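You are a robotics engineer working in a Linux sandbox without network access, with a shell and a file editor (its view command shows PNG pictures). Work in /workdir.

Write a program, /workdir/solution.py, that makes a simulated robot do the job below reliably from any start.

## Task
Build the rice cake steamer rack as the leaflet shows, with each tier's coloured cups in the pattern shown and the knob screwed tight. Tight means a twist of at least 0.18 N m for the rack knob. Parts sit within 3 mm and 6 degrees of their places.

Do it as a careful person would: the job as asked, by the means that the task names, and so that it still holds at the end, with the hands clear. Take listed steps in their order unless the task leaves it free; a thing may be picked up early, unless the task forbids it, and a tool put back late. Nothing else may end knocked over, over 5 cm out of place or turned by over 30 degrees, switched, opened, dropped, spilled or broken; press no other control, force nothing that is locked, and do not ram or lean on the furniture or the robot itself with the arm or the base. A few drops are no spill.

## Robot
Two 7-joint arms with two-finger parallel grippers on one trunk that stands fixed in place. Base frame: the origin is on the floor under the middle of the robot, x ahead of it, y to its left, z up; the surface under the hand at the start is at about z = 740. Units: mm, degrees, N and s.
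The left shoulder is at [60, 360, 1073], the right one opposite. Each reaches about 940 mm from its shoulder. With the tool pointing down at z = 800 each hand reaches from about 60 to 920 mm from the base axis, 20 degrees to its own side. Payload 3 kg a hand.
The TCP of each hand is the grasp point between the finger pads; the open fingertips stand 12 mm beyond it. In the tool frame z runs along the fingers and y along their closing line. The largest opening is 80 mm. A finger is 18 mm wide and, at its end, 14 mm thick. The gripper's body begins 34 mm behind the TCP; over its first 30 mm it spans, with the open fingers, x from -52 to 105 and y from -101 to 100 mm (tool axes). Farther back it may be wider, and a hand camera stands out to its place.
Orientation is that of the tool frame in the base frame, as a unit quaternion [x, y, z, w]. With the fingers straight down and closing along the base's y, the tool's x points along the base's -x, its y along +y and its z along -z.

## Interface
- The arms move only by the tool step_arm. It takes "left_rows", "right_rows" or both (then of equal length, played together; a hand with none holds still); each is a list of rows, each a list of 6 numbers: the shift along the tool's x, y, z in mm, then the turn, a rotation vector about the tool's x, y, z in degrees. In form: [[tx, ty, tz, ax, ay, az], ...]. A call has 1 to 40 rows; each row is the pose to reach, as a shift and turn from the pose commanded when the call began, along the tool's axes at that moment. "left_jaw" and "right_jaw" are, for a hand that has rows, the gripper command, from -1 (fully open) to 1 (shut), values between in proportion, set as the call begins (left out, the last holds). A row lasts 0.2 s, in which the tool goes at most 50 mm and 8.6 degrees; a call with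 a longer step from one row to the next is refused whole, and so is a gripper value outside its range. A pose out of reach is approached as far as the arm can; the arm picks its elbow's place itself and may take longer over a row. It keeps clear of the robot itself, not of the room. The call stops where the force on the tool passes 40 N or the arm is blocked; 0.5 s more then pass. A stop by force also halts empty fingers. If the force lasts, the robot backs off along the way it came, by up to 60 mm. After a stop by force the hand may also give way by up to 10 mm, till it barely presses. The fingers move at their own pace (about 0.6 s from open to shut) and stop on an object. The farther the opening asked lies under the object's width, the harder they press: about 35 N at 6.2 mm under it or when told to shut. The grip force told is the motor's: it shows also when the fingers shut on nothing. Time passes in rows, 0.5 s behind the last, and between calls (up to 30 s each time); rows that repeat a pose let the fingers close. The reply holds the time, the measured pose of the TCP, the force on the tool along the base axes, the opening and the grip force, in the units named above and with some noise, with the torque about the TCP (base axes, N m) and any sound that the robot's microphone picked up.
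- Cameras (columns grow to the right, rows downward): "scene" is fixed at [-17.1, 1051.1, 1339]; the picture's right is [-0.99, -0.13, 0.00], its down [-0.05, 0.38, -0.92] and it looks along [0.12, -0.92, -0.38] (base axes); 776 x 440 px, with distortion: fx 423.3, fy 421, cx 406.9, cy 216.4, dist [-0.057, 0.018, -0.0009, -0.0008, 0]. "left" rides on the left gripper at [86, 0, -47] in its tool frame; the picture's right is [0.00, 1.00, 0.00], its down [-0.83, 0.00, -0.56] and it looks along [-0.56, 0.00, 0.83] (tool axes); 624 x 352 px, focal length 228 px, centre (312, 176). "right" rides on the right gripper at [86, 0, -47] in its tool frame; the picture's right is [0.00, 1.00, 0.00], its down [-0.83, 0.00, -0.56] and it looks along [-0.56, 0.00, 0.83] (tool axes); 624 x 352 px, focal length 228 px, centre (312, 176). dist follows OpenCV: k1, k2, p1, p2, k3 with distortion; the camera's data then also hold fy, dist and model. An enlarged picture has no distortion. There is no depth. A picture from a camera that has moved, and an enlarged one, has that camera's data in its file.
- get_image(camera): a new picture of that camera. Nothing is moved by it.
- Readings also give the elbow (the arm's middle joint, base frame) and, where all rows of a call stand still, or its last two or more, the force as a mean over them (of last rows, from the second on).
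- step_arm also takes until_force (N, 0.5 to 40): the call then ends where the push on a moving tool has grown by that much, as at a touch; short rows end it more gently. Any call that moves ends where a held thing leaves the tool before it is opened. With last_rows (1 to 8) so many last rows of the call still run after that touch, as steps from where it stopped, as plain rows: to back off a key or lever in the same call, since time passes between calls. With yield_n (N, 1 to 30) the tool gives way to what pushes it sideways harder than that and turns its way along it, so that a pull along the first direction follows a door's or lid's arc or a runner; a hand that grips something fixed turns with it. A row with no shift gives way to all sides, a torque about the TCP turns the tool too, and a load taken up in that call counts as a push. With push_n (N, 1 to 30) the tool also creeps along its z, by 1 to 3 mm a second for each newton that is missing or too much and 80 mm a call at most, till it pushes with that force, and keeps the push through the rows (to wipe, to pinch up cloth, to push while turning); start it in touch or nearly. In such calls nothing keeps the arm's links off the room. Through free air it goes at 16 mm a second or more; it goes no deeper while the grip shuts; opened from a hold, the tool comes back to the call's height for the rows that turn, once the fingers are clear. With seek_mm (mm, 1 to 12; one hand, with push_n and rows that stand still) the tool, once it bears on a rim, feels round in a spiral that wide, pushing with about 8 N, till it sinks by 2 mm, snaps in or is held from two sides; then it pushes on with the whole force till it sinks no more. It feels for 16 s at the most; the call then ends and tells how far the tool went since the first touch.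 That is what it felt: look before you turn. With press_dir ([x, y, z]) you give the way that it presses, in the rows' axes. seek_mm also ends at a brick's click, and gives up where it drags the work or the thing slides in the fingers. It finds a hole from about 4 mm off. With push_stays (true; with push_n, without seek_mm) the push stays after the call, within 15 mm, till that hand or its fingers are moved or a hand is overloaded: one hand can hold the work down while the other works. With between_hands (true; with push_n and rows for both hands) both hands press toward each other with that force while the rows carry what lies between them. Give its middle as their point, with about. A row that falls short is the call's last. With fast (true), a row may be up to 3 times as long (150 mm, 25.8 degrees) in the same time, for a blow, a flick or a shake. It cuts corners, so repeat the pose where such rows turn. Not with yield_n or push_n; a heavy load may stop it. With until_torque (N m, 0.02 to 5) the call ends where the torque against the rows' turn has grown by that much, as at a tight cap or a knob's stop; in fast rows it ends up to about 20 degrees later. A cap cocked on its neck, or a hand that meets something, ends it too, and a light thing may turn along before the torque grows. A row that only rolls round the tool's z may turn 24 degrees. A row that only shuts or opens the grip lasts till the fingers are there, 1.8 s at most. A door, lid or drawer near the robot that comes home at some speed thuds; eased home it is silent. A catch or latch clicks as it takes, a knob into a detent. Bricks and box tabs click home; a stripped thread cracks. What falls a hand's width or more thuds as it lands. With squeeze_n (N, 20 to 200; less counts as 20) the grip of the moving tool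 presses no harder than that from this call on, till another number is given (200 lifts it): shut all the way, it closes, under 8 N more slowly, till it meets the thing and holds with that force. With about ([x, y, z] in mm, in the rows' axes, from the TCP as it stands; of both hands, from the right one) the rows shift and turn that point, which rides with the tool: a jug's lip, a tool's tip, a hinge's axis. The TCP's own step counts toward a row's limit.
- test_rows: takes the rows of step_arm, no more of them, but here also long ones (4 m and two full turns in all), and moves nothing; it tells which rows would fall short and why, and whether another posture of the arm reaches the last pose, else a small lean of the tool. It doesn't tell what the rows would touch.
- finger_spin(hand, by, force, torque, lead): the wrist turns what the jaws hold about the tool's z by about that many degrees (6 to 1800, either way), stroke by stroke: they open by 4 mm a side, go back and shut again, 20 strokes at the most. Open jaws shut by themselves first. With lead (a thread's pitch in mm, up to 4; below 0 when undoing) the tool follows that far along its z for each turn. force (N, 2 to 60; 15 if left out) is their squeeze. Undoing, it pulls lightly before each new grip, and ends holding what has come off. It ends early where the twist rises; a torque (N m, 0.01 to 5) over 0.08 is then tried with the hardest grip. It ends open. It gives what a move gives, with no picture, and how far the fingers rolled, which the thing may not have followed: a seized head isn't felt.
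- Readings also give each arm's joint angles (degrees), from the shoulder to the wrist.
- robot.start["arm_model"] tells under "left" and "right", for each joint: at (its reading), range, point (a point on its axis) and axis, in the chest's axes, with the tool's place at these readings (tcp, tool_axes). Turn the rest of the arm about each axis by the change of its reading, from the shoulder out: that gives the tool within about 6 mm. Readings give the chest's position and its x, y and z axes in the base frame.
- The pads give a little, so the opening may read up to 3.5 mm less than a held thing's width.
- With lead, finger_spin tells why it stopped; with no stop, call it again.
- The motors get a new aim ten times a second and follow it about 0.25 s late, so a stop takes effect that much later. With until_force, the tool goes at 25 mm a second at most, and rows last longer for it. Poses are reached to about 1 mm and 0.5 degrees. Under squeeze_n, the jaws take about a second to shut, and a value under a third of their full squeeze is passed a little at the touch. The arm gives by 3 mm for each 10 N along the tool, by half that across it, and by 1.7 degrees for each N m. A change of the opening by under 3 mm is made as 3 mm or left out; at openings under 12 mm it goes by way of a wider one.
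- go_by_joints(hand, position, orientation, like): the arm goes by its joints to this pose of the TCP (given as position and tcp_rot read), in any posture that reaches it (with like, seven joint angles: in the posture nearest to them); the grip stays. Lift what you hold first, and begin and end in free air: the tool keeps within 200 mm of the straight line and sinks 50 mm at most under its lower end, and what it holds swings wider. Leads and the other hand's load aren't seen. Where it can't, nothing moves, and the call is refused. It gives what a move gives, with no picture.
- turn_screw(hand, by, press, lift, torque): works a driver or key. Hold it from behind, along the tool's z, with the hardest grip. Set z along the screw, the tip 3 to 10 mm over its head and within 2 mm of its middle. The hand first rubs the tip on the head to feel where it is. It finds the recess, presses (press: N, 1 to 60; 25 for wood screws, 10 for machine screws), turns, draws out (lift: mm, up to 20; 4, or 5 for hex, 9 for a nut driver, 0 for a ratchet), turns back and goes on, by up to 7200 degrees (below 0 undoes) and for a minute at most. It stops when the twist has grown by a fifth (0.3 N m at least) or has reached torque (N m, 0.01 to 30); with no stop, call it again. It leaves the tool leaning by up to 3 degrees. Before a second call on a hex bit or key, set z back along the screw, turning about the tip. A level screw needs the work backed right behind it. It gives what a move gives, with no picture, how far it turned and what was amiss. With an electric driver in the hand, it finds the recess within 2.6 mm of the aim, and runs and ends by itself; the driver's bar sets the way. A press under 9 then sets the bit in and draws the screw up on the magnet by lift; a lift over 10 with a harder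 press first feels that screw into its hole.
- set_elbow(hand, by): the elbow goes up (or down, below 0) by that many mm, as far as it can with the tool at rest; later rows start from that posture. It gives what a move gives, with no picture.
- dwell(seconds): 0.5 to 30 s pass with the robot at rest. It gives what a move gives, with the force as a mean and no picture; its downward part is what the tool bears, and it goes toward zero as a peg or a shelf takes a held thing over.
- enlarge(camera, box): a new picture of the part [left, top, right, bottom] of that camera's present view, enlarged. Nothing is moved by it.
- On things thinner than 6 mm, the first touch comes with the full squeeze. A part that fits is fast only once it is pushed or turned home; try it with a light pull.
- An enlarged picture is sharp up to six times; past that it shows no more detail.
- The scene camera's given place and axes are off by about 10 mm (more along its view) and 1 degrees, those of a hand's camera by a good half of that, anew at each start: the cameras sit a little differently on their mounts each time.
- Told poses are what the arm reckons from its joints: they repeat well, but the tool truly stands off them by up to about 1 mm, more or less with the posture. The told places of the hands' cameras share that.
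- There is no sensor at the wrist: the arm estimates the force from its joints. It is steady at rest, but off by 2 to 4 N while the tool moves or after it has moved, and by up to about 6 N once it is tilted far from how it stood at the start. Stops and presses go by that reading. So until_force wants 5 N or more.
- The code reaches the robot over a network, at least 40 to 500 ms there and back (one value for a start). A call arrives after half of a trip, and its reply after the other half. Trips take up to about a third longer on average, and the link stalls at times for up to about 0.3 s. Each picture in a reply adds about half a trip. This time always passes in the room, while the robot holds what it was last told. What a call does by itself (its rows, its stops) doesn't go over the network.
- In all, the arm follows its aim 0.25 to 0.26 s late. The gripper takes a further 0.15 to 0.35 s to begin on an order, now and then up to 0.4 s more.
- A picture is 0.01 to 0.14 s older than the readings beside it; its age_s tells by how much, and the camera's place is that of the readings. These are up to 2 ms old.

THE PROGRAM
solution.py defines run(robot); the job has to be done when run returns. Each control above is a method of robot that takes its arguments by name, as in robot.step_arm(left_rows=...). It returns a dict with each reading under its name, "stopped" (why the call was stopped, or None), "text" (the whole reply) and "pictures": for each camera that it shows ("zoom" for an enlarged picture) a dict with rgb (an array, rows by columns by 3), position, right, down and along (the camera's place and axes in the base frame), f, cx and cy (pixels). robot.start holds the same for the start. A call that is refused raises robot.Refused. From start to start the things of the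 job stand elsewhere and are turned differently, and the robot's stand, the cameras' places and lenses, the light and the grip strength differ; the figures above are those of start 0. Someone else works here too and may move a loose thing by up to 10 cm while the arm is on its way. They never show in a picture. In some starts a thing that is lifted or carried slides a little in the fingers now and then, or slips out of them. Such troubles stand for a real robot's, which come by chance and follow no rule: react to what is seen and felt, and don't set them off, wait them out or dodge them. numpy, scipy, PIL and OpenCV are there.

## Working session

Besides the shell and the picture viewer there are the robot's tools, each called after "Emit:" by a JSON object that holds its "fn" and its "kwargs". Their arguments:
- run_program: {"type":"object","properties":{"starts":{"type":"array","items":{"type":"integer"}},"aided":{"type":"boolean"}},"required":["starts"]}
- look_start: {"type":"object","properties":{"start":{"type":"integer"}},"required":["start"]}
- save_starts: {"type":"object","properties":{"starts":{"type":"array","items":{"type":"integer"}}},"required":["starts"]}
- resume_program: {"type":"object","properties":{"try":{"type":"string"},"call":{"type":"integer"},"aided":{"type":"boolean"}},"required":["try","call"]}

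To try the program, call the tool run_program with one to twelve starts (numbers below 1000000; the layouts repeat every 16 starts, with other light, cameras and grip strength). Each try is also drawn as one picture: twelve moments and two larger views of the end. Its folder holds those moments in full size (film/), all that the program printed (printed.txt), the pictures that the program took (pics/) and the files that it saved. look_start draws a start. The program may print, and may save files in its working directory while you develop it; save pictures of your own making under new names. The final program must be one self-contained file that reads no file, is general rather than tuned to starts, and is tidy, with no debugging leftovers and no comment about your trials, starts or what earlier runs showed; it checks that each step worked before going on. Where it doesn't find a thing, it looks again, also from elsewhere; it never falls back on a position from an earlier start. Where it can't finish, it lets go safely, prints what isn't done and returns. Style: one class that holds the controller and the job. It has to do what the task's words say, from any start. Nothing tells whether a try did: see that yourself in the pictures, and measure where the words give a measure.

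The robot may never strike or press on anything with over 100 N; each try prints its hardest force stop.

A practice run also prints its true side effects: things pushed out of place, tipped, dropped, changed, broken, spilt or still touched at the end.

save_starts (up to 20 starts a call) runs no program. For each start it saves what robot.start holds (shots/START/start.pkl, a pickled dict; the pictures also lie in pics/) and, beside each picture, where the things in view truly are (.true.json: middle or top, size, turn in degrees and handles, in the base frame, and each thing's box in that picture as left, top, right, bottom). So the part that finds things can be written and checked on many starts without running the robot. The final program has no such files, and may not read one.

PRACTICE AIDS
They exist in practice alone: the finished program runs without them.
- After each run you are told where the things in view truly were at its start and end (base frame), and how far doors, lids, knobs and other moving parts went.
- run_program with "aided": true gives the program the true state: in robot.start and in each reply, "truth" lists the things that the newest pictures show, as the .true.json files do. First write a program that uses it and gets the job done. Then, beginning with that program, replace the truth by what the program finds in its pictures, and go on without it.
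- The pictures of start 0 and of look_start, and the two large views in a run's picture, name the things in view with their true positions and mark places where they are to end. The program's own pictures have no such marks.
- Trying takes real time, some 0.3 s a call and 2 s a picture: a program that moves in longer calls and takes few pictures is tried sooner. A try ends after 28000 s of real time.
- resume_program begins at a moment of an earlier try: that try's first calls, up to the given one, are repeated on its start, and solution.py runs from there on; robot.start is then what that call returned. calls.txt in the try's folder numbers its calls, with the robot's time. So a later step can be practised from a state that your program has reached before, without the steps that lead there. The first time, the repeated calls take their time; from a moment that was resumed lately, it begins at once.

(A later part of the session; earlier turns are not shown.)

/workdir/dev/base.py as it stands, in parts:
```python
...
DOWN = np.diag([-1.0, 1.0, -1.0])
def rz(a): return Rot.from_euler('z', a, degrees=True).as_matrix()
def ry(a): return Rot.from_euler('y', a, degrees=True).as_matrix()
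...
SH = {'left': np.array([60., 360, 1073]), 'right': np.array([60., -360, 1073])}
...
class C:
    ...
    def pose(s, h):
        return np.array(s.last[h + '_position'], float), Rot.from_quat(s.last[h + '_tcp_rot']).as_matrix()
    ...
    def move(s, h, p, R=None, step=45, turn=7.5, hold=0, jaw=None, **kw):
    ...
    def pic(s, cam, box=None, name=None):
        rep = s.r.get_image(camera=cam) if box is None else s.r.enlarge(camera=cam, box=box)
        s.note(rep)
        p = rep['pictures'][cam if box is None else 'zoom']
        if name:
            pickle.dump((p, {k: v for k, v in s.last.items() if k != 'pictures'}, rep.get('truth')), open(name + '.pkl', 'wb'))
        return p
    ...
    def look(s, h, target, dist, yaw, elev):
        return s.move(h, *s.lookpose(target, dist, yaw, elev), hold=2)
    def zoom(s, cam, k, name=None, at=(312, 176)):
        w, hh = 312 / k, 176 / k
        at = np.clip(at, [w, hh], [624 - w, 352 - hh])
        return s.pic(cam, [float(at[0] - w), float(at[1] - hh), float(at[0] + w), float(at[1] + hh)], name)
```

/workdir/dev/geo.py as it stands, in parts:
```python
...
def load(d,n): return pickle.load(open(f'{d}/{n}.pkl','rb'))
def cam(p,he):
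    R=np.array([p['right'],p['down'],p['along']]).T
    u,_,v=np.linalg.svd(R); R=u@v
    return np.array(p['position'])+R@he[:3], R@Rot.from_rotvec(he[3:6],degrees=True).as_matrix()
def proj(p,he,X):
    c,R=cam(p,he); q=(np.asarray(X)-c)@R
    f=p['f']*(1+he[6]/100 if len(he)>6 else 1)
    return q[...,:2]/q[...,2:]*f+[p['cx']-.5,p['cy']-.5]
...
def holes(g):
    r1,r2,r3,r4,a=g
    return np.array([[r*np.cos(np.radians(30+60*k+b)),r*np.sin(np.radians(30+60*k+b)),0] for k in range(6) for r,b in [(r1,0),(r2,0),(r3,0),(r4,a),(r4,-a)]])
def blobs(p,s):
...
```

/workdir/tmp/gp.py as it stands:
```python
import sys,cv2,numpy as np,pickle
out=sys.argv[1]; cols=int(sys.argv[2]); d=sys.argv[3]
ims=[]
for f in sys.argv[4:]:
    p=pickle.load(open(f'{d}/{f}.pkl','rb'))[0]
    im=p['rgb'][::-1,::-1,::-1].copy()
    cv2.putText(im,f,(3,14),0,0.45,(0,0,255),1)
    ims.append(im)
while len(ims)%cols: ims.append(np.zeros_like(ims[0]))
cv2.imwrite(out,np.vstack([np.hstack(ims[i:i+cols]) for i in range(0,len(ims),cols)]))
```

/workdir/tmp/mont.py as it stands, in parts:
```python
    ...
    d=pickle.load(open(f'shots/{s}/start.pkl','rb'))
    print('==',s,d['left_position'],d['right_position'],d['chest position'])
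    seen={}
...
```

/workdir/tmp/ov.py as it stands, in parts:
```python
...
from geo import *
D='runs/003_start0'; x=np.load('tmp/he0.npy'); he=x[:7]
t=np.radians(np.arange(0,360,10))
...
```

Emit:
{"fn": "run_program", "kwargs": {"starts": [0]}}

```text
start 0: the program ran to its end; ended at 91 s after 259 calls; force stops 0; side effects: none; picture: runs/004_start0/film.png
truly, at the start (base frame, mm): steamer rack base middle [575.0, -172.0, 800.0], turned -87.0 degrees; pink cake cup middle [672.0, 173.0, 762.0], turned -108.0 degrees; green cake cup middle [405.0, 122.0, 762.0], turned 64.0 degrees; pink cake cup middle [715.0, 254.0, 759.0], turned 135.0 degrees; green cake cup middle [498.0, 126.0, 762.0], turned -90.0 degrees; pink cake cup middle [492.0, 206.0, 762.0], turned 55.0 degrees; green cake cup middle [688.0, 19.0, 762.0], turned 125.0 degrees; yellow cake cup middle [485.0, 18.0, 762.0], turned 95.0 degrees; yellow cake cup middle [696.0, 92.0, 762.0], turned 6.0 degrees; purple cake cup middle [413.0, 338.0, 754.0], turned -49.0 degrees; yellow cake cup middle [564.0, 46.0, 762.0], turned -172.0 degrees; yellow cake cup middle [576.0, 318.0, 754.0], turned -161.0 degrees; purple cake cup middle [580.0, 209.0, 762.0], turned -90.0 degrees; spacer tube middle [405.0, -233.0, 766.0], turned 18.0 degrees; steamer rack tier middle [598.0, -442.0, 767.0], turned 29.0 degrees; rack knob middle [367.0, -406.0, 755.0], turned -8.0 degrees
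truly, at the end (base frame, mm): steamer rack base middle [625.0, -132.0, 800.0], turned -88.0 degrees; pink cake cup middle [672.0, 173.0, 762.0], turned -108.0 degrees; green cake cup middle [405.0, 122.0, 762.0], turned 64.0 degrees; pink cake cup middle [715.0, 254.0, 759.0], turned 135.0 degrees; green cake cup middle [498.0, 126.0, 762.0], turned -90.0 degrees; pink cake cup middle [492.0, 206.0, 762.0], turned 55.0 degrees; green cake cup middle [688.0, 19.0, 762.0], turned 125.0 degrees; yellow cake cup middle [485.0, 18.0, 762.0], turned 95.0 degrees; yellow cake cup middle [696.0, 92.0, 762.0], turned 6.0 degrees; purple cake cup middle [413.0, 338.0, 754.0], turned -49.0 degrees; yellow cake cup middle [564.0, 46.0, 762.0], turned -172.0 degrees; yellow cake cup middle [576.0, 318.0, 754.0], turned -161.0 degrees; purple cake cup middle [580.0, 209.0, 762.0], turned -90.0 degrees; spacer tube middle [405.0, -233.0, 766.0], turned 18.0 degrees; steamer rack tier middle [598.0, -442.0, 767.0], turned 29.0 degrees; rack knob middle [367.0, -406.0, 755.0], turned -8.0 degrees
, -0.4, 0.6] 80.0 [ 10   6  23 131  -3  44 -54] None 
move right [500 -80 950] -> [499.8, -80.0, 949.8] [-0.4, 0.9, 0.5] 50.0 [113  42 -86 128  51  60  88] None 
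move left [ 500.    82.4 1034.1] -> [499.8, 82.0, 1033.8] [1.9, 0.2, 0.5] 80.0 [  38   -6  -15  138   62   46 -111] None 
move right [500 -80 950] -> [500.2, -80.1, 950.0] [-0.6, 0.6, 0.3] 50.0 [108  23 -77 130  31  49  11] None 
move left [ 480  360 1000] -> [479.7, 360.7, 999.6] [-1.6, 1.8, -0.9] 80.0 [  6 -17  -6 148  -2  48   2] None 
move right [ 500 -360 1000] -> [498.8, -360.3, 1000.4] [-1.0, 1.0, 0.2] 80.0 [ 123   24 -124  144   25   52  -19] None 
move right [ 450.3 -406.   843.3] -> [449.7, -405.9, 843.9] [0.5, 0.3, 1.7] 80.0 [ 121  -24 -127  134  -23   65 -167] None 
move right [ 500 -360 1000] -> [501.1, -360.3, 999.3] [-0.7, -0.6, -0.1] 80.0 [ 123   23 -124  143   24   52  -18] None 
move right [ 434.7 -233.   881.4] -> [433.8, -233.8, 881.6] [0.0, 1.1, 1.2] 80.0 [ 126  -17 -110  140  -11   58   25] None 
move right [ 430.8 -303.8  861.2] -> [430.5, -303.4, 860.9] [-0.4, -0.1, 1.3] 80.0 [ 85 -52 -99 153 -44  44 -82] None 
move right [ 500 -360 1000] -> [499.8, -360.4, 999.1] [-0.9, 0.9, -0.8] 80.0 [ 57 -23 -56 144 -24  52  18] None 
move left [519.9 318.  829.6] -> [519.2, 318.0, 829.3] [0.6, 1.3, 0.7] 80.0 [ 51  29 -51 156 -35 -32  45] None 
move left [605.7 318.  843.4] -> [605.6, 318.5, 843.5] [0.7, 3.6, 0.9] 80.0 [-22  35  29 107 -15  67  14] None 
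move right [ 400 -600 1000] -> [399.9, -600.2, 1000.3] [-0.8, 1.4, 0.9] 80.0 [ 32 -40 -65 146 -42  61  -3] None 
move left [ 525.  -122.   939.9] -> [526.9, -122.3, 940.0] [1.5, 1.4, 0.2] 80.0 [ 11  37  42  96 -28  58  18] None 
move right [ 400 -600 1000] -> [400.8, -599.6, 999.7] [-1.0, 0.1, -0.1] 80.0 [ 32 -40 -65 146 -41  61  -4] None 
move left [ 582.5 -179.5  952.7] -> [568.3, -164.7, 948.9] [1.9, 0.3, -0.5] 80.0 [ 36  68  33  30 -29 104   7] None ['left hand out of reach, approached as far as the arm can: row 4 (row 4: the arm is stretched; short by 21.0 mm and 6.0 degrees)']
move right [ 400 -600 1000] -> [399.7, -600.6, 1000.0] [-0.7, 0.5, -0.1] 80.0 [ 32 -40 -65 146 -41  61  -4] None 
move left [ 525.1 -200.8  944.4] -> [525.4, -200.8, 944.3] [1.1, 2.6, 1.3] 80.0 [ 29  44  28  78 -16  64  88] None 
move right [ 400 -600 1000] -> [400.4, -600.0, 1000.3] [-1.6, -0.5, 0.2] 80.0 [ 32 -40 -65 146 -41  61  -4] None 
move left [ 590.3 -153.7  951.5] -> [590.1, -153.9, 951.3] [0.7, -0.2, -0.1] 80.0 [ 20  51  42  71 -47  76 -63] None
```

```bash
cd /workdir; R=$(ls -d runs/* | tail -1); cut -c1-200 $R/printed.txt;  python3 tmp/gp.py tmp/a.png 3 $R grip0 grip1 grip2 grip3 grip4 knobside sptop spside cupside
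```

```text
move left [ 480  360 1000] -> [479.2, 358.9, 999.6] [0.9, 2.1, 0.7] 80.0 [  2 -17  -2 148  -1  48   1] None 
move right [ 400 -600 1000] -> [400.3, -599.1, 1000.4] [-0.4, 0.1, -0.9] 80.0 [-14 -18 -21 148  -9  49 -29] None 
0 0 0  joint 2, 4 a  body  joint 2, 4 a  ok  ok  ok 
0 0 15  joint 2, 4 a  ok  ok  ok  ok  ok 
0 0 30  ok  ok  ok  ok  ok  ok 
0 0 45  ok  ok  ok  ok  ok  ok 
0 -90 0  joint 2, 4 a  joint 2, 4 a  joint 2, 4 a  ok  ok  ok 
0 -90 15  joint 2, 4 a  ok  ok  ok  ok  ok 
0 -90 30  ok  ok  ok  ok  ok  ok 
0 -90 45  ok  ok  ok  ok  ok  ok 
0 90 0  joint 2, 4 a  joint 2, 4 a  joint 2, 4 a  ok  ok  ok 
0 90 15  joint 2, 4 a  ok  ok  ok  ok  ok 
0 90 30  ok  ok  ok  ok  ok  ok 
0 90 45  ok  ok  ok  ok  ok  ok 
0 -170 0  joint 2, 4 a  joint 2, 4 a  joint 4, 7 a  joint 4  ok  ok 
0 -170 15  joint 4, 7 a  ok  ok  ok  ok  ok 
0 -170 30  ok  ok  ok  ok  ok  ok 
0 -170 45  ok  ok  ok  ok  ok  ok 
-50 0 0  joint 2, 4 a  joint 2, 4 a  joint 2, 4 a  ok  ok  ok 
-50 0 15  joint 2, 4 a  ok  ok  ok  ok  ok 
-50 0 30  ok  ok  ok  ok  ok  ok 
-50 0 45  ok  ok  ok  ok  ok  ok 
-50 -90 0  joint 2, 4 a  joint 2, 4 a  joint 2, 4 a  ok  ok  ok 
-50 -90 15  joint 2, 4 a  ok  ok  ok  ok  ok 
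-50 -90 30  ok  ok  ok  ok  ok  ok 
-50 -90 45  ok  ok  ok  ok  ok  ok 
-50 90 0  joint 2, 4 a  joint 2, 4 a  joint 2, 4 a  ok  ok  ok 
-50 90 15  joint 2, 4 a  ok  ok  ok  ok  ok 
-50 90 30  ok  ok  ok  ok  ok  ok 
-50 90 45  ok  ok  ok  ok  ok  ok 
-50 -170 0  joint 2, 4 a  joint 2, 4 a  joint 2, 4 a  joint 2, 7 a  joint 2, 7 a  joint 2, 7 a 
-50 -170 15  joint 2, 4 a  joint 2, 4 a  joint 2, 7 a  joint 2, 7 a  body  body 
-50 -170 30  joint 2, 4 a  joint 2, 7 a  body  body  body  body 
-50 -170 45  joint 2, 4 a  body  body  body  body  body 
time per test 0.6612474210560322
far 0  ok  ok  no  no  no  no  no 
far -10  ok  ok  ok  ok  no  no  no 
far -20  ok  ok  ok  ok  ok  no  no 
far -30  ok  ok  ok  ok  ok  ok  no 
move right [500 -80 950] -> [500.6, -82.3, 950.1] [-0.8, 2.6, 0.1] 80.0 [ 14   5  18 132  -2  43  34] None 
move left [ 500.   191.3 1139.1] -> [500.3, 191.7, 1139.1] [1.6, 2.7, -0.5] 80.0 [ 29 -20 -19 135  39  62 -98] None 
move right [500 -80 950] -> [500.3, -78.9, 950.1] [-1.2, -0.4, 0.6] 80.0 [ 10   6  23 131  -3  44 -54] None 
move right [500 -80 950] -> [499.8, -80.0, 949.8] [-0.4, 0.9, 0.5] 50.0 [113  42 -86 128  51  60  88] None 
move left [ 500.    82.4 1034.1] -> [499.8, 82.0, 1033.8] [1.9, 0.2, 0.5] 80.0 [  38   -6  -15  138   62   46 -111] None 
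move right [500 -80 950] -> [500.2, -80.1, 950.0] [-0.6, 0.6, 0.3] 50.0 [108  23 -77 130  31  49  11] None 
move left [ 480  360 1000] -> [479.7, 360.7, 999.6] [-1.6, 1.8, -0.9] 80.0 [  6 -17  -6 148  -2  48   2] None 
move right [ 500 -360 1000] -> [498.8, -360.3, 1000.4] [-1.0, 1.0, 0.2] 80.0 [ 123   24 -124  144   25   52  -19] None 
move right [ 450.3 -406.   843.3] -> [449.7, -405.9, 843.9] [0.5, 0.3, 1.7] 80.0 [ 121  -24 -127  134  -23   65 -167] None 
move right [ 500 -360 1000] -> [501.1, -360.3, 999.3] [-0.7, -0.6, -0.1] 80.0 [ 123   23 -124  143   24   52  -18] None 
move right [ 434.7 -233.   881.4] -> [433.8, -233.8, 881.6] [0.0, 1.1, 1.2] 80.0 [ 126  -17 -110  140  -11   58   25] None 
move right [ 430.8 -303.8  861.2] -> [430.5, -303.4, 860.9] [-0.4, -0.1, 1.3] 80.0 [ 85 -52 -99 153 -44  44 -82] None 
move right [ 500 -360 1000] -> [499.8, -360.4, 999.1] [-0.9, 0.9, -0.8] 80.0 [ 57 -23 -56 144 -24  52  18] None 
move left [519.9 318.  829.6] -> [519.2, 318.0, 829.3] [0.6, 1.3, 0.7] 80.0 [ 51  29 -51 156 -35 -32  45] None 
move left [605.7 318.  843.4] -> [605.6, 318.5, 843.5] [0.7, 3.6, 0.9] 80.0 [-22  35  29 107 -15  67  14] None 
move right [ 400 -600 1000] -> [399.9, -600.2, 1000.3] [-0.8, 1.4, 0.9] 80.0 [ 32 -40 -65 146 -42  61  -3] None 
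move left [ 525.  -122.   939.9] -> [526.9, -122.3, 940.0] [1.5, 1.4, 0.2] 80.0 [ 11  37  42  96 -28  58  18] None 
move right [ 400 -600 1000] -> [400.8, -599.6, 999.7] [-1.0, 0.1, -0.1] 80.0 [ 32 -40 -65 146 -41  61  -4] None 
move left [ 582.5 -179.5  952.7] -> [568.3, -164.7, 948.9] [1.9, 0.3, -0.5] 80.0 [ 36  68  33  30 -29 104   7] None ['left hand out of reach, approached as far as the arm can: row 4 (row 4: the arm is
move right [ 400 -600 1000] -> [399.7, -600.6, 1000.0] [-0.7, 0.5, -0.1] 80.0 [ 32 -40 -65 146 -41  61  -4] None 
move left [ 525.1 -200.8  944.4] -> [525.4, -200.8, 944.3] [1.1, 2.6, 1.3] 80.0 [ 29  44  28  78 -16  64  88] None 
move right [ 400 -600 1000] -> [400.4, -600.0, 1000.3] [-1.6, -0.5, 0.2] 80.0 [ 32 -40 -65 146 -41  61  -4] None 
move left [ 590.3 -153.7  951.5] -> [590.1, -153.9, 951.3] [0.7, -0.2, -0.1] 80.0 [ 20  51  42  71 -47  76 -63] None 
```

View /workdir/tmp/a.png

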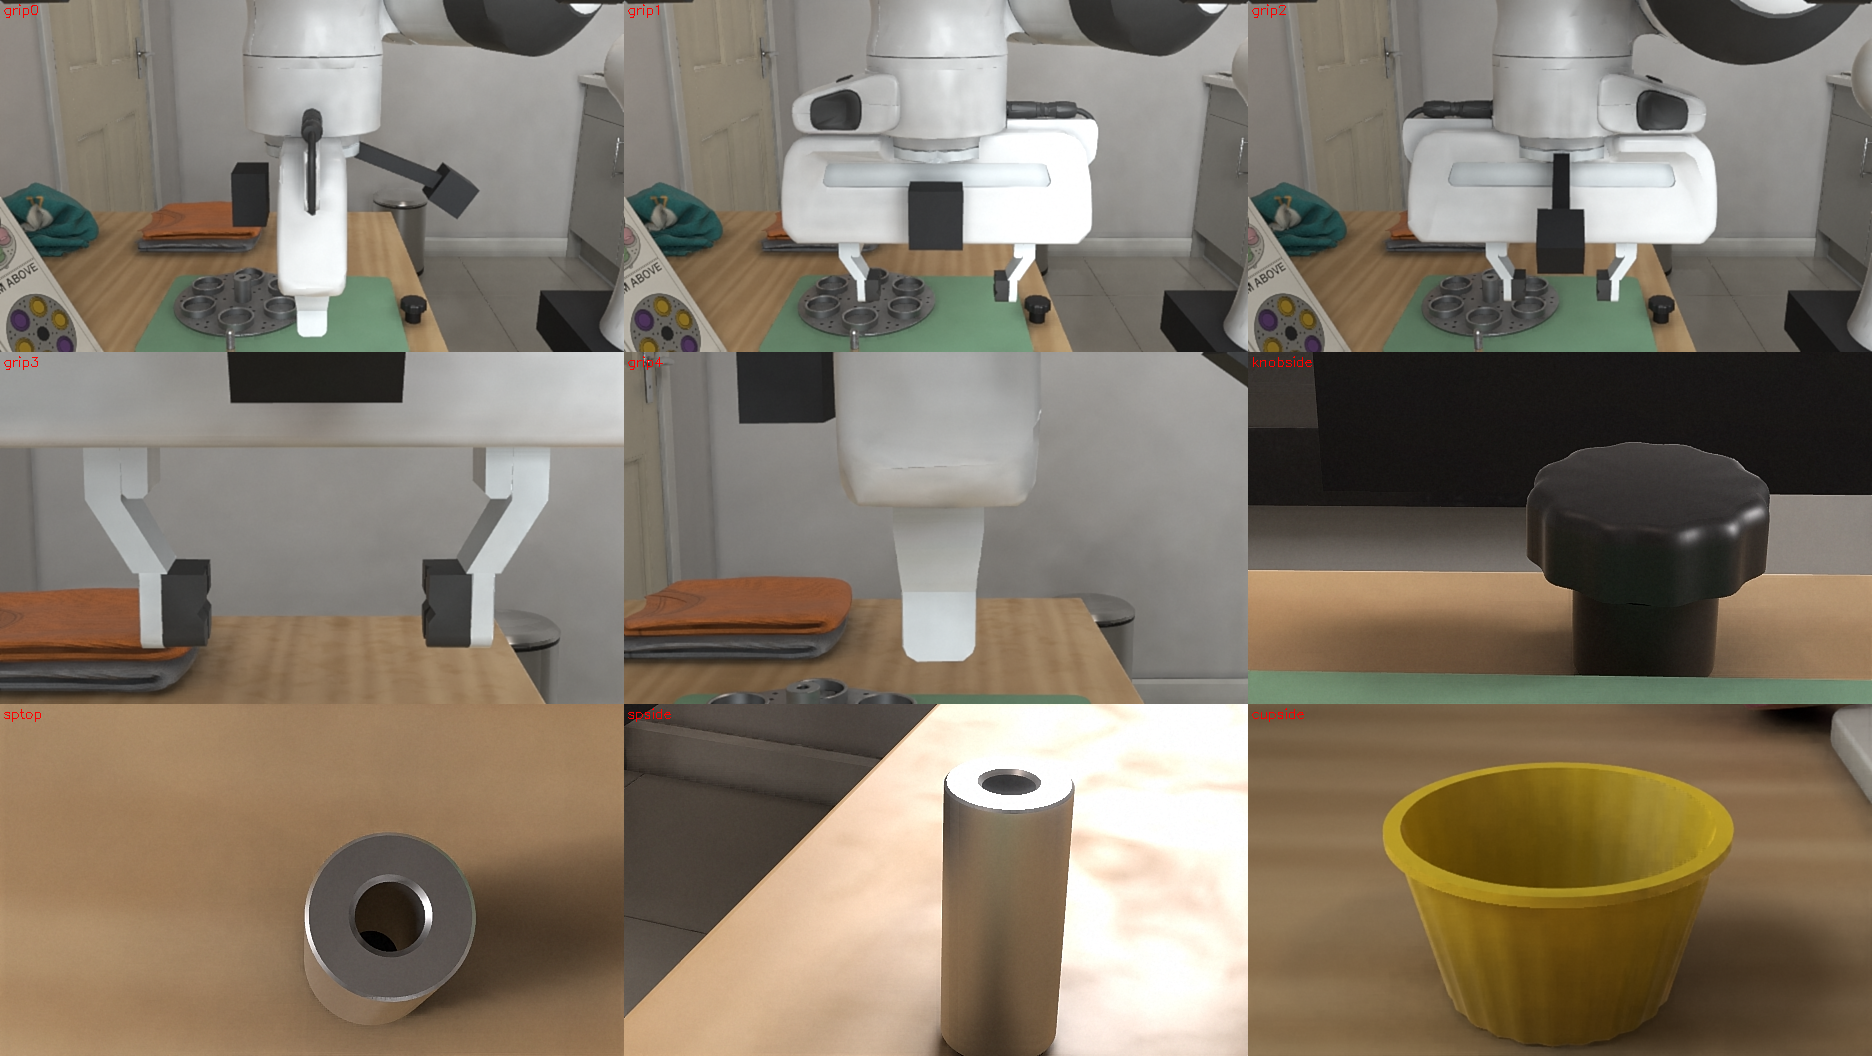

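```bash
cd /workdir; R=runs/004_start0; python3 tmp/gp.py tmp/a.png 2 $R base0 base1 base2 base3; python3 -c "
import cv2
im=cv2.imread('$R/film.png'); print(im.shape)"; ls $R/film; tail -22 $R/calls.txt | tr '\n' ';'
```

```text
(1000, 1280, 3)
00_0s.png
01_5s.png
02_15s.png
03_20s.png
04_28s.png
05_44s.png
06_52s.png
07_64s.png
08_70s.png
09_78s.png
10_91s.png
11_91s.png
238 57.4 s step_arm;239 59.4 s step_arm;240 59.4 s enlarge;241 63.6 s step_arm;242 63.7 s enlarge;243 67.5 s step_arm;244 69.8 s step_arm;245 69.9 s enlarge;246 72.8 s step_arm;247 72.8 s enlarge;248 74.8 s step_arm;249 77.9 s step_arm;250 78.0 s enlarge;251 78.8 s step_arm;252 80.5 s step_arm;253 80.6 s enlarge;254 81.3 s step_arm;255 84.5 s step_arm;256 84.6 s enlarge;257 85.3 s step_arm;258 90.7 s step_arm;259 90.8 s enlarge;
```

View /workdir/runs/004_start0/film.png

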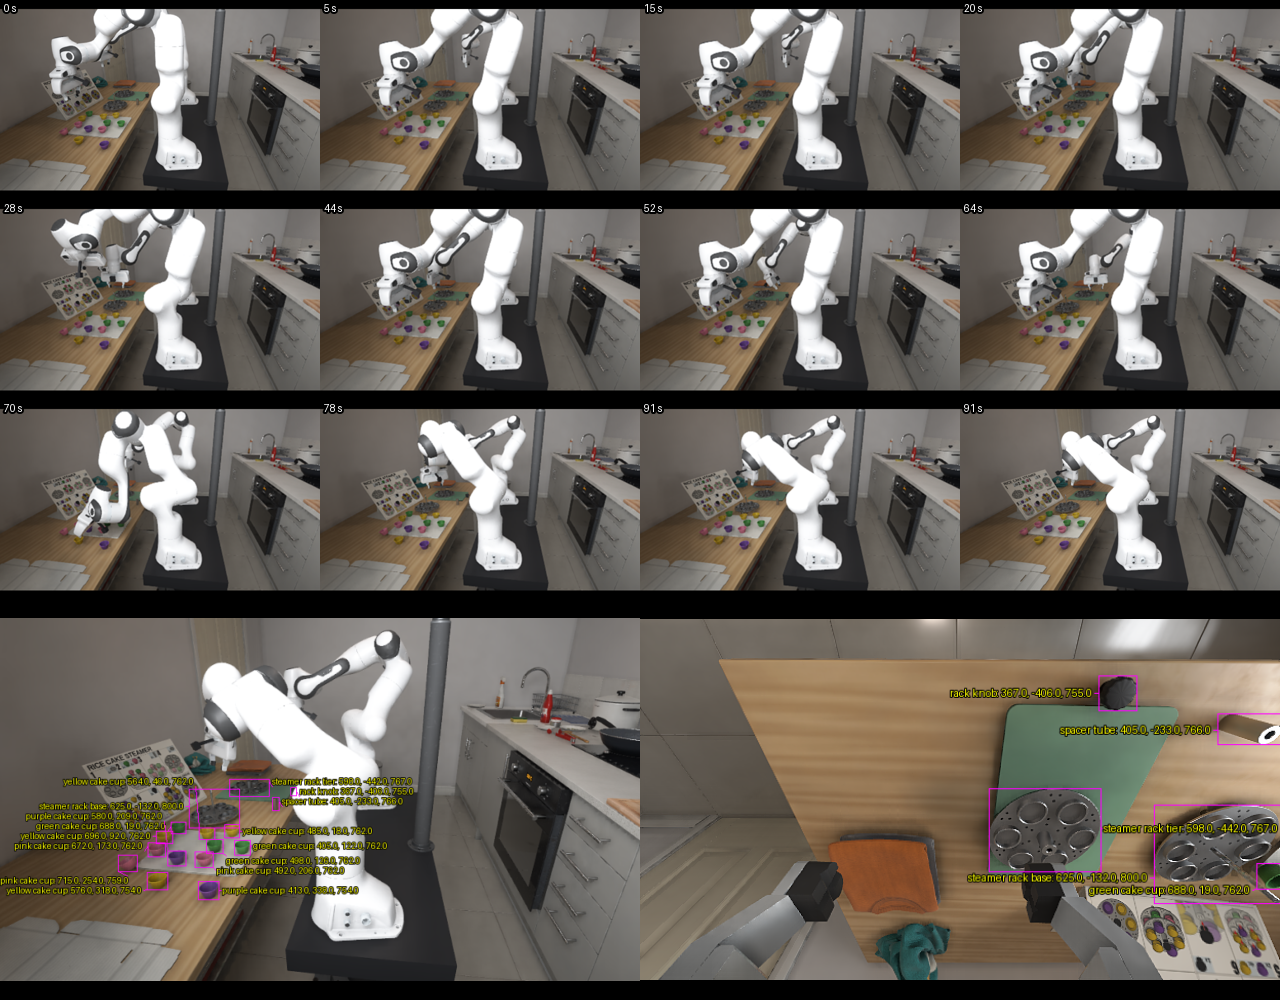

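View /workdir/tmp/a.png

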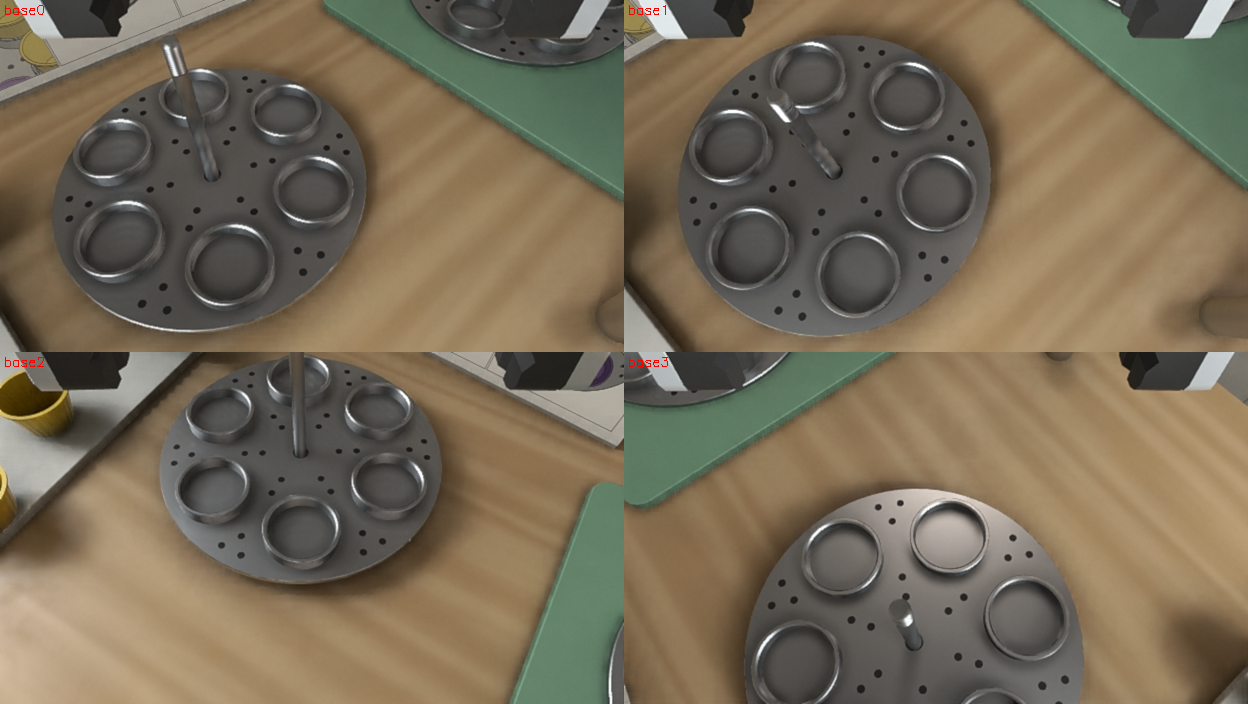

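```bash
cd /workdir; cat > tmp/ba2.py <<'E'
import sys; sys.path.insert(0,'dev')
from geo import *
D='runs/004_start0'
P=[load(D,f'base{i}')[0] for i in range(4)]
B=[blobs(p,2.5) for p in P]
x=np.r_[np.zeros(6),625,-132,755,-88]
def pts(x): return holes([26,38,74.1,85.5,4.7])@Rot.from_euler('z',x[9],degrees=True).as_matrix().T+x[6:9]
M=[]
for p,b in zip(P,B):
    u=proj(p,x[:6],pts(x)); d=(b[None]-u[:,None]).reshape(-1,2); d=d[np.abs(d).max(1)<30]
    sc=[(np.linalg.norm(d-e,axis=1)<3.5).sum() for e in d]; e=d[np.argmax(sc)]
    dd=np.linalg.norm(u[:,None]+e-b[None],axis=2); M.append((np.nonzero(dd.min(1)<4)[0],dd.argmin(1)))
for it in range(4):
    def res(x): return np.concatenate([(proj(p,x[:6],pts(x))[m[0]]-b[m[1][m[0]]]).ravel() for p,b,m in zip(P,B,M)])
    x=least_squares(res,x,loss='soft_l1',f_scale=.5).x
    M=[]
    for p,b in zip(P,B):
        dd=np.linalg.norm(proj(p,x[:6],pts(x))[:,None]-b[None],axis=2); M.append((np.nonzero(dd.min(1)<2.5)[0],dd.argmin(1)))
np.set_printoptions(precision=2,suppress=True,linewidth=150)
print(x,np.std(res(x)))
hl=x[:6]; hr=np.load('tmp/he0.npy')[:6]
# rectify onto a vertical plane through a point, grid in mm
def ortho(n,he,O,ex,ez,xr,zr,s,g=10):
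    p=load(D,n)[0]
    X,Z=np.meshgrid(np.arange(xr[0],xr[1],1/s),np.arange(zr[0],zr[1],1/s))
    u=proj(p,he,O+X[...,None]*ex+Z[...,None]*ez).astype(np.float32)
    im=cv2.remap(p['rgb'][:,:,::-1].copy(),u[...,0],u[...,1],cv2.INTER_CUBIC)
    for a in range(int(np.ceil(xr[0]/g)*g),xr[1],g):
        c=int((a-xr[0])*s); im[::3,c]=(0,0,255); cv2.putText(im,str(a),(c+1,10),0,.33,(255,0,0))
    for a in range(int(np.ceil(zr[0]/g)*g),zr[1],g):
        c=int((a-zr[0])*s); im[c,::3]=(0,0,255); cv2.putText(im,str(a),(1,c),0,.33,(255,0,0))
    return im
def tool(n):
    l=load(D,n)[1]; return np.array(l['right_position']),Rot.from_quat(l['right_tcp_rot']).as_matrix()
ims=[]
p,R=tool('grip0'); ims.append(ortho('grip0',hl,p,R[:,0],R[:,2],(-80,130),(-150,20),3))
p,R=tool('grip2'); ims.append(ortho('grip2',hl,p,R[:,1],R[:,2],(-110,110),(-150,20),3))
p,R=tool('grip3'); ims.append(ortho('grip3',hl,p,R[:,1],R[:,2],(-60,60),(-55,18),7))
b=[]
def side(n,he,O,xr,zr,s):
    p=load(D,n)[0]; c,_=cam(p,he); d=(O-c)*[1,1,0]; d/=np.linalg.norm(d)
    return ortho(n,he,np.array(O,float),np.cross(d,[0,0,1]),np.array([0,0,-1.]),xr,zr,s,5)
b.append(side('cupside',hl,np.array([576,318,740]),(-30,30),(-45,12),10))
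b.append(side('knobside',hr,np.array([367,-406,740]),(-30,30),(-45,12),10))
b.append(side('spside',hr,np.array([405,-233,740]),(-30,30),(-60,-3),10))
W=2130; out=np.zeros((1100,W,3),np.uint8); X=0
for i in ims: out[:i.shape[0],X:X+i.shape[1]]=i; X+=i.shape[1]
X=0
for i in b: out[520:520+i.shape[0],X:X+i.shape[1]]=i; X+=i.shape[1]
cv2.imwrite('tmp/a.png',out)
E
python3 tmp/ba2.py
```

```text
[   1.16    4.5    -0.45   -0.02   -0.11    1.15  625.6  -133.12  757.42  -89.5 ] 0.30698662508877333
```

View /workdir/tmp/a.png

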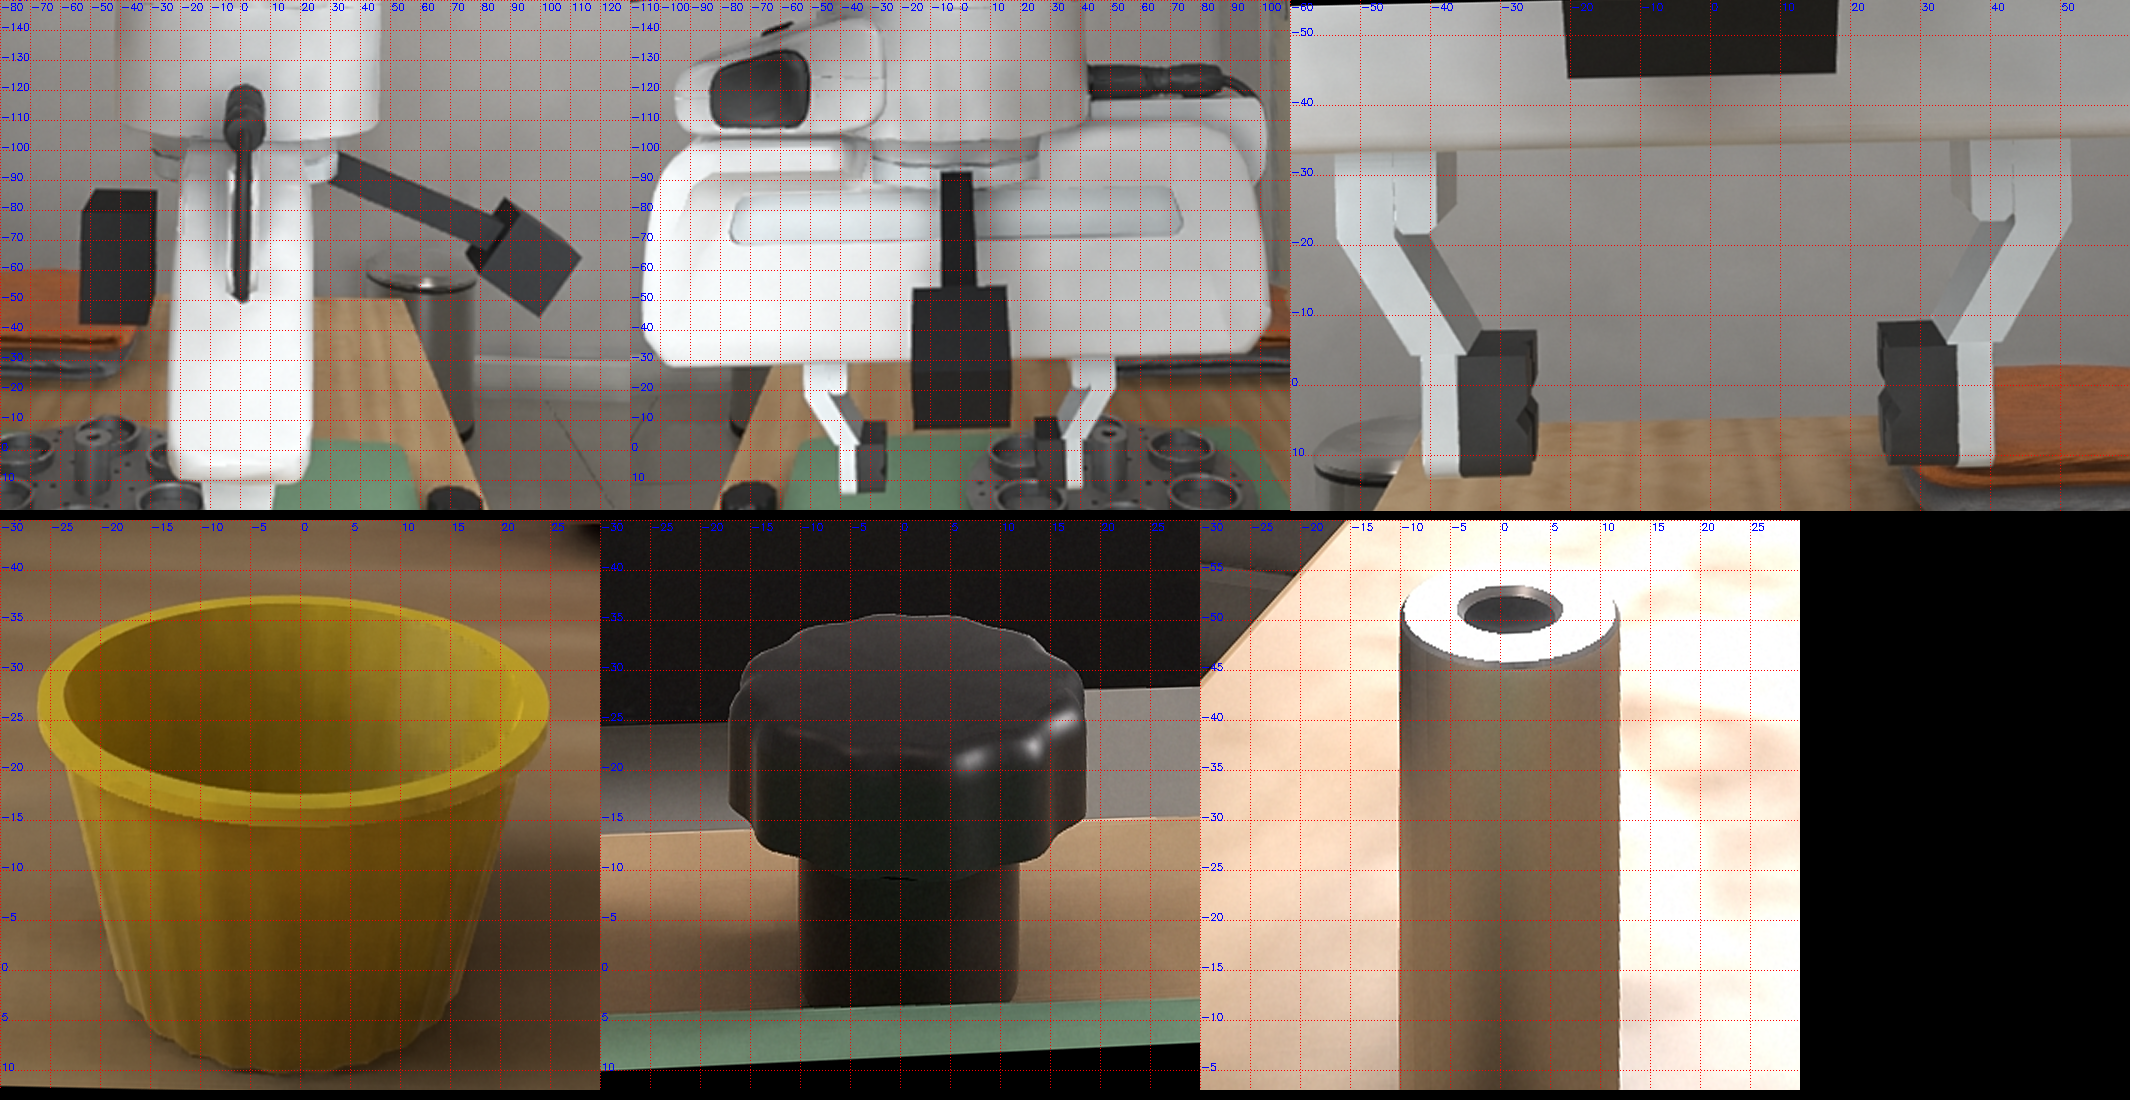

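```bash
cd /workdir; cat >> dev/base.py <<'E'
    def reach(s, h, p, R):
        w = np.array(p) - 207 * R[:, 2] - SH[h]
        e = -w * [1, 1, 0]; e = e - R[:, 2] * (e @ R[:, 2]); e /= np.linalg.norm(e)
        return np.linalg.norm(w + 88 * e)
    def az(s, h, p): return np.degrees(np.arctan2(p[1] - SH[h][1], p[0] - SH[h][0]))
    def find(s, name): return [t for t in s.tr if name in t['name']]
    def px(s, h, X):
        p, R = s.pose(h); q = R.T @ (np.array(X) - p) - [86, 0, -47]
        z = q @ [-0.5612, 0, 0.8277]
        return 312 + 228.4 * q[1] / z, 176 + 228.4 * (q @ [-0.8277, 0, -0.5612]) / z
E
cat > dev/e4.py <<'E'
def run(robot):
    c = C(robot); c.quiet = True
    PARK = {'left': [400, 560, 1060], 'right': [400, -560, 1060]}
    known = {}
    def upd():
        for n in ('base', 'tier', 'knob', 'spacer'):
            f = c.find(n)
            if f: known[n] = f[0]
    c.move('right', PARK['right'], DOWN)
    cups = {}
    for h, sg in (('left', 1), ('right', -1)):
        for i, (x, y) in enumerate([(380, 410), (630, 390), (600, 120), (390, 120)]):
            R = ry(19) @ DOWN
            c.move(h, np.array([x, sg * y, 1130]) - R @ [86, 0, -47], R, hold=1)
            c.pic(h, name=f'sur_{h}{i}'); upd()
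            for t in c.find('cup'): cups[tuple(t['centre'])] = t
            if h == 'right' or i > 1:
                for n in ('spacer', 'knob'):
                    if n in known:
                        u, v = c.px(h, known[n]['centre'])
                        if 120 < u < 504 and 30 < v < 240: c.zoom(h, 5, f'z{n}_{h}{i}', (u, v))
        for i, (rel, el, d) in enumerate([(0, 68, 320), (70, 66, 260), (0, 42, 270), (-70, 66, 260)]):
            B = np.array(known['base']['centre']) - [0, 0, 45]
            c.look(h, B, d, c.az(h, B) + rel, el); c.zoom(h, 1.8, f'cal_{h}{i}'); upd()
        if h == 'left':
            cs = list(cups.values()); cs.sort(key=lambda t: -t['tilt'])
            for i, t in enumerate(cs[:2] + cs[-2:]):
                X = np.array(t['centre']); a = c.az(h, X); rho = np.linalg.norm((X - SH[h])[:2])
                R = rz(a) @ ry(30 if rho < 330 else -15 if rho > 760 else 0) @ DOWN
                p = X + [0, 0, 12] - 70 * R[:, 2]
                c.move(h, [p[0], p[1], 920], R); c.move(h, p, R, hold=1); c.zoom(h, 2.5, f'cup{i}', c.px(h, X)); c.move(h, [p[0], p[1], 920], R)
        else:
            for n in ('tier', 'knob', 'spacer'):
                if n not in known: print('unseen', n); continue
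                X = np.array(known[n]['centre']); a = c.az(h, X); rho = np.linalg.norm((X - SH[h])[:2])
                R = rz(a) @ ry(30 if rho < 360 else 0) @ DOWN
                p = X + [0, 0, 15] - 100 * R[:, 2]
                c.move(h, [p[0], p[1], 930], R); c.move(h, p, R, hold=1); c.zoom(h, 1.4 if n == 'tier' else 3, f'near_{n}', c.px(h, X)); upd(); c.move(h, [p[0], p[1], 930], R)
        if h == 'left': c.move(h, PARK[h], DOWN)
    print(c.last['left_joint angles'], c.last['right_joint angles'])
E
cat dev/base.py dev/e4.py > solution.py
```

```text
(no output)
```

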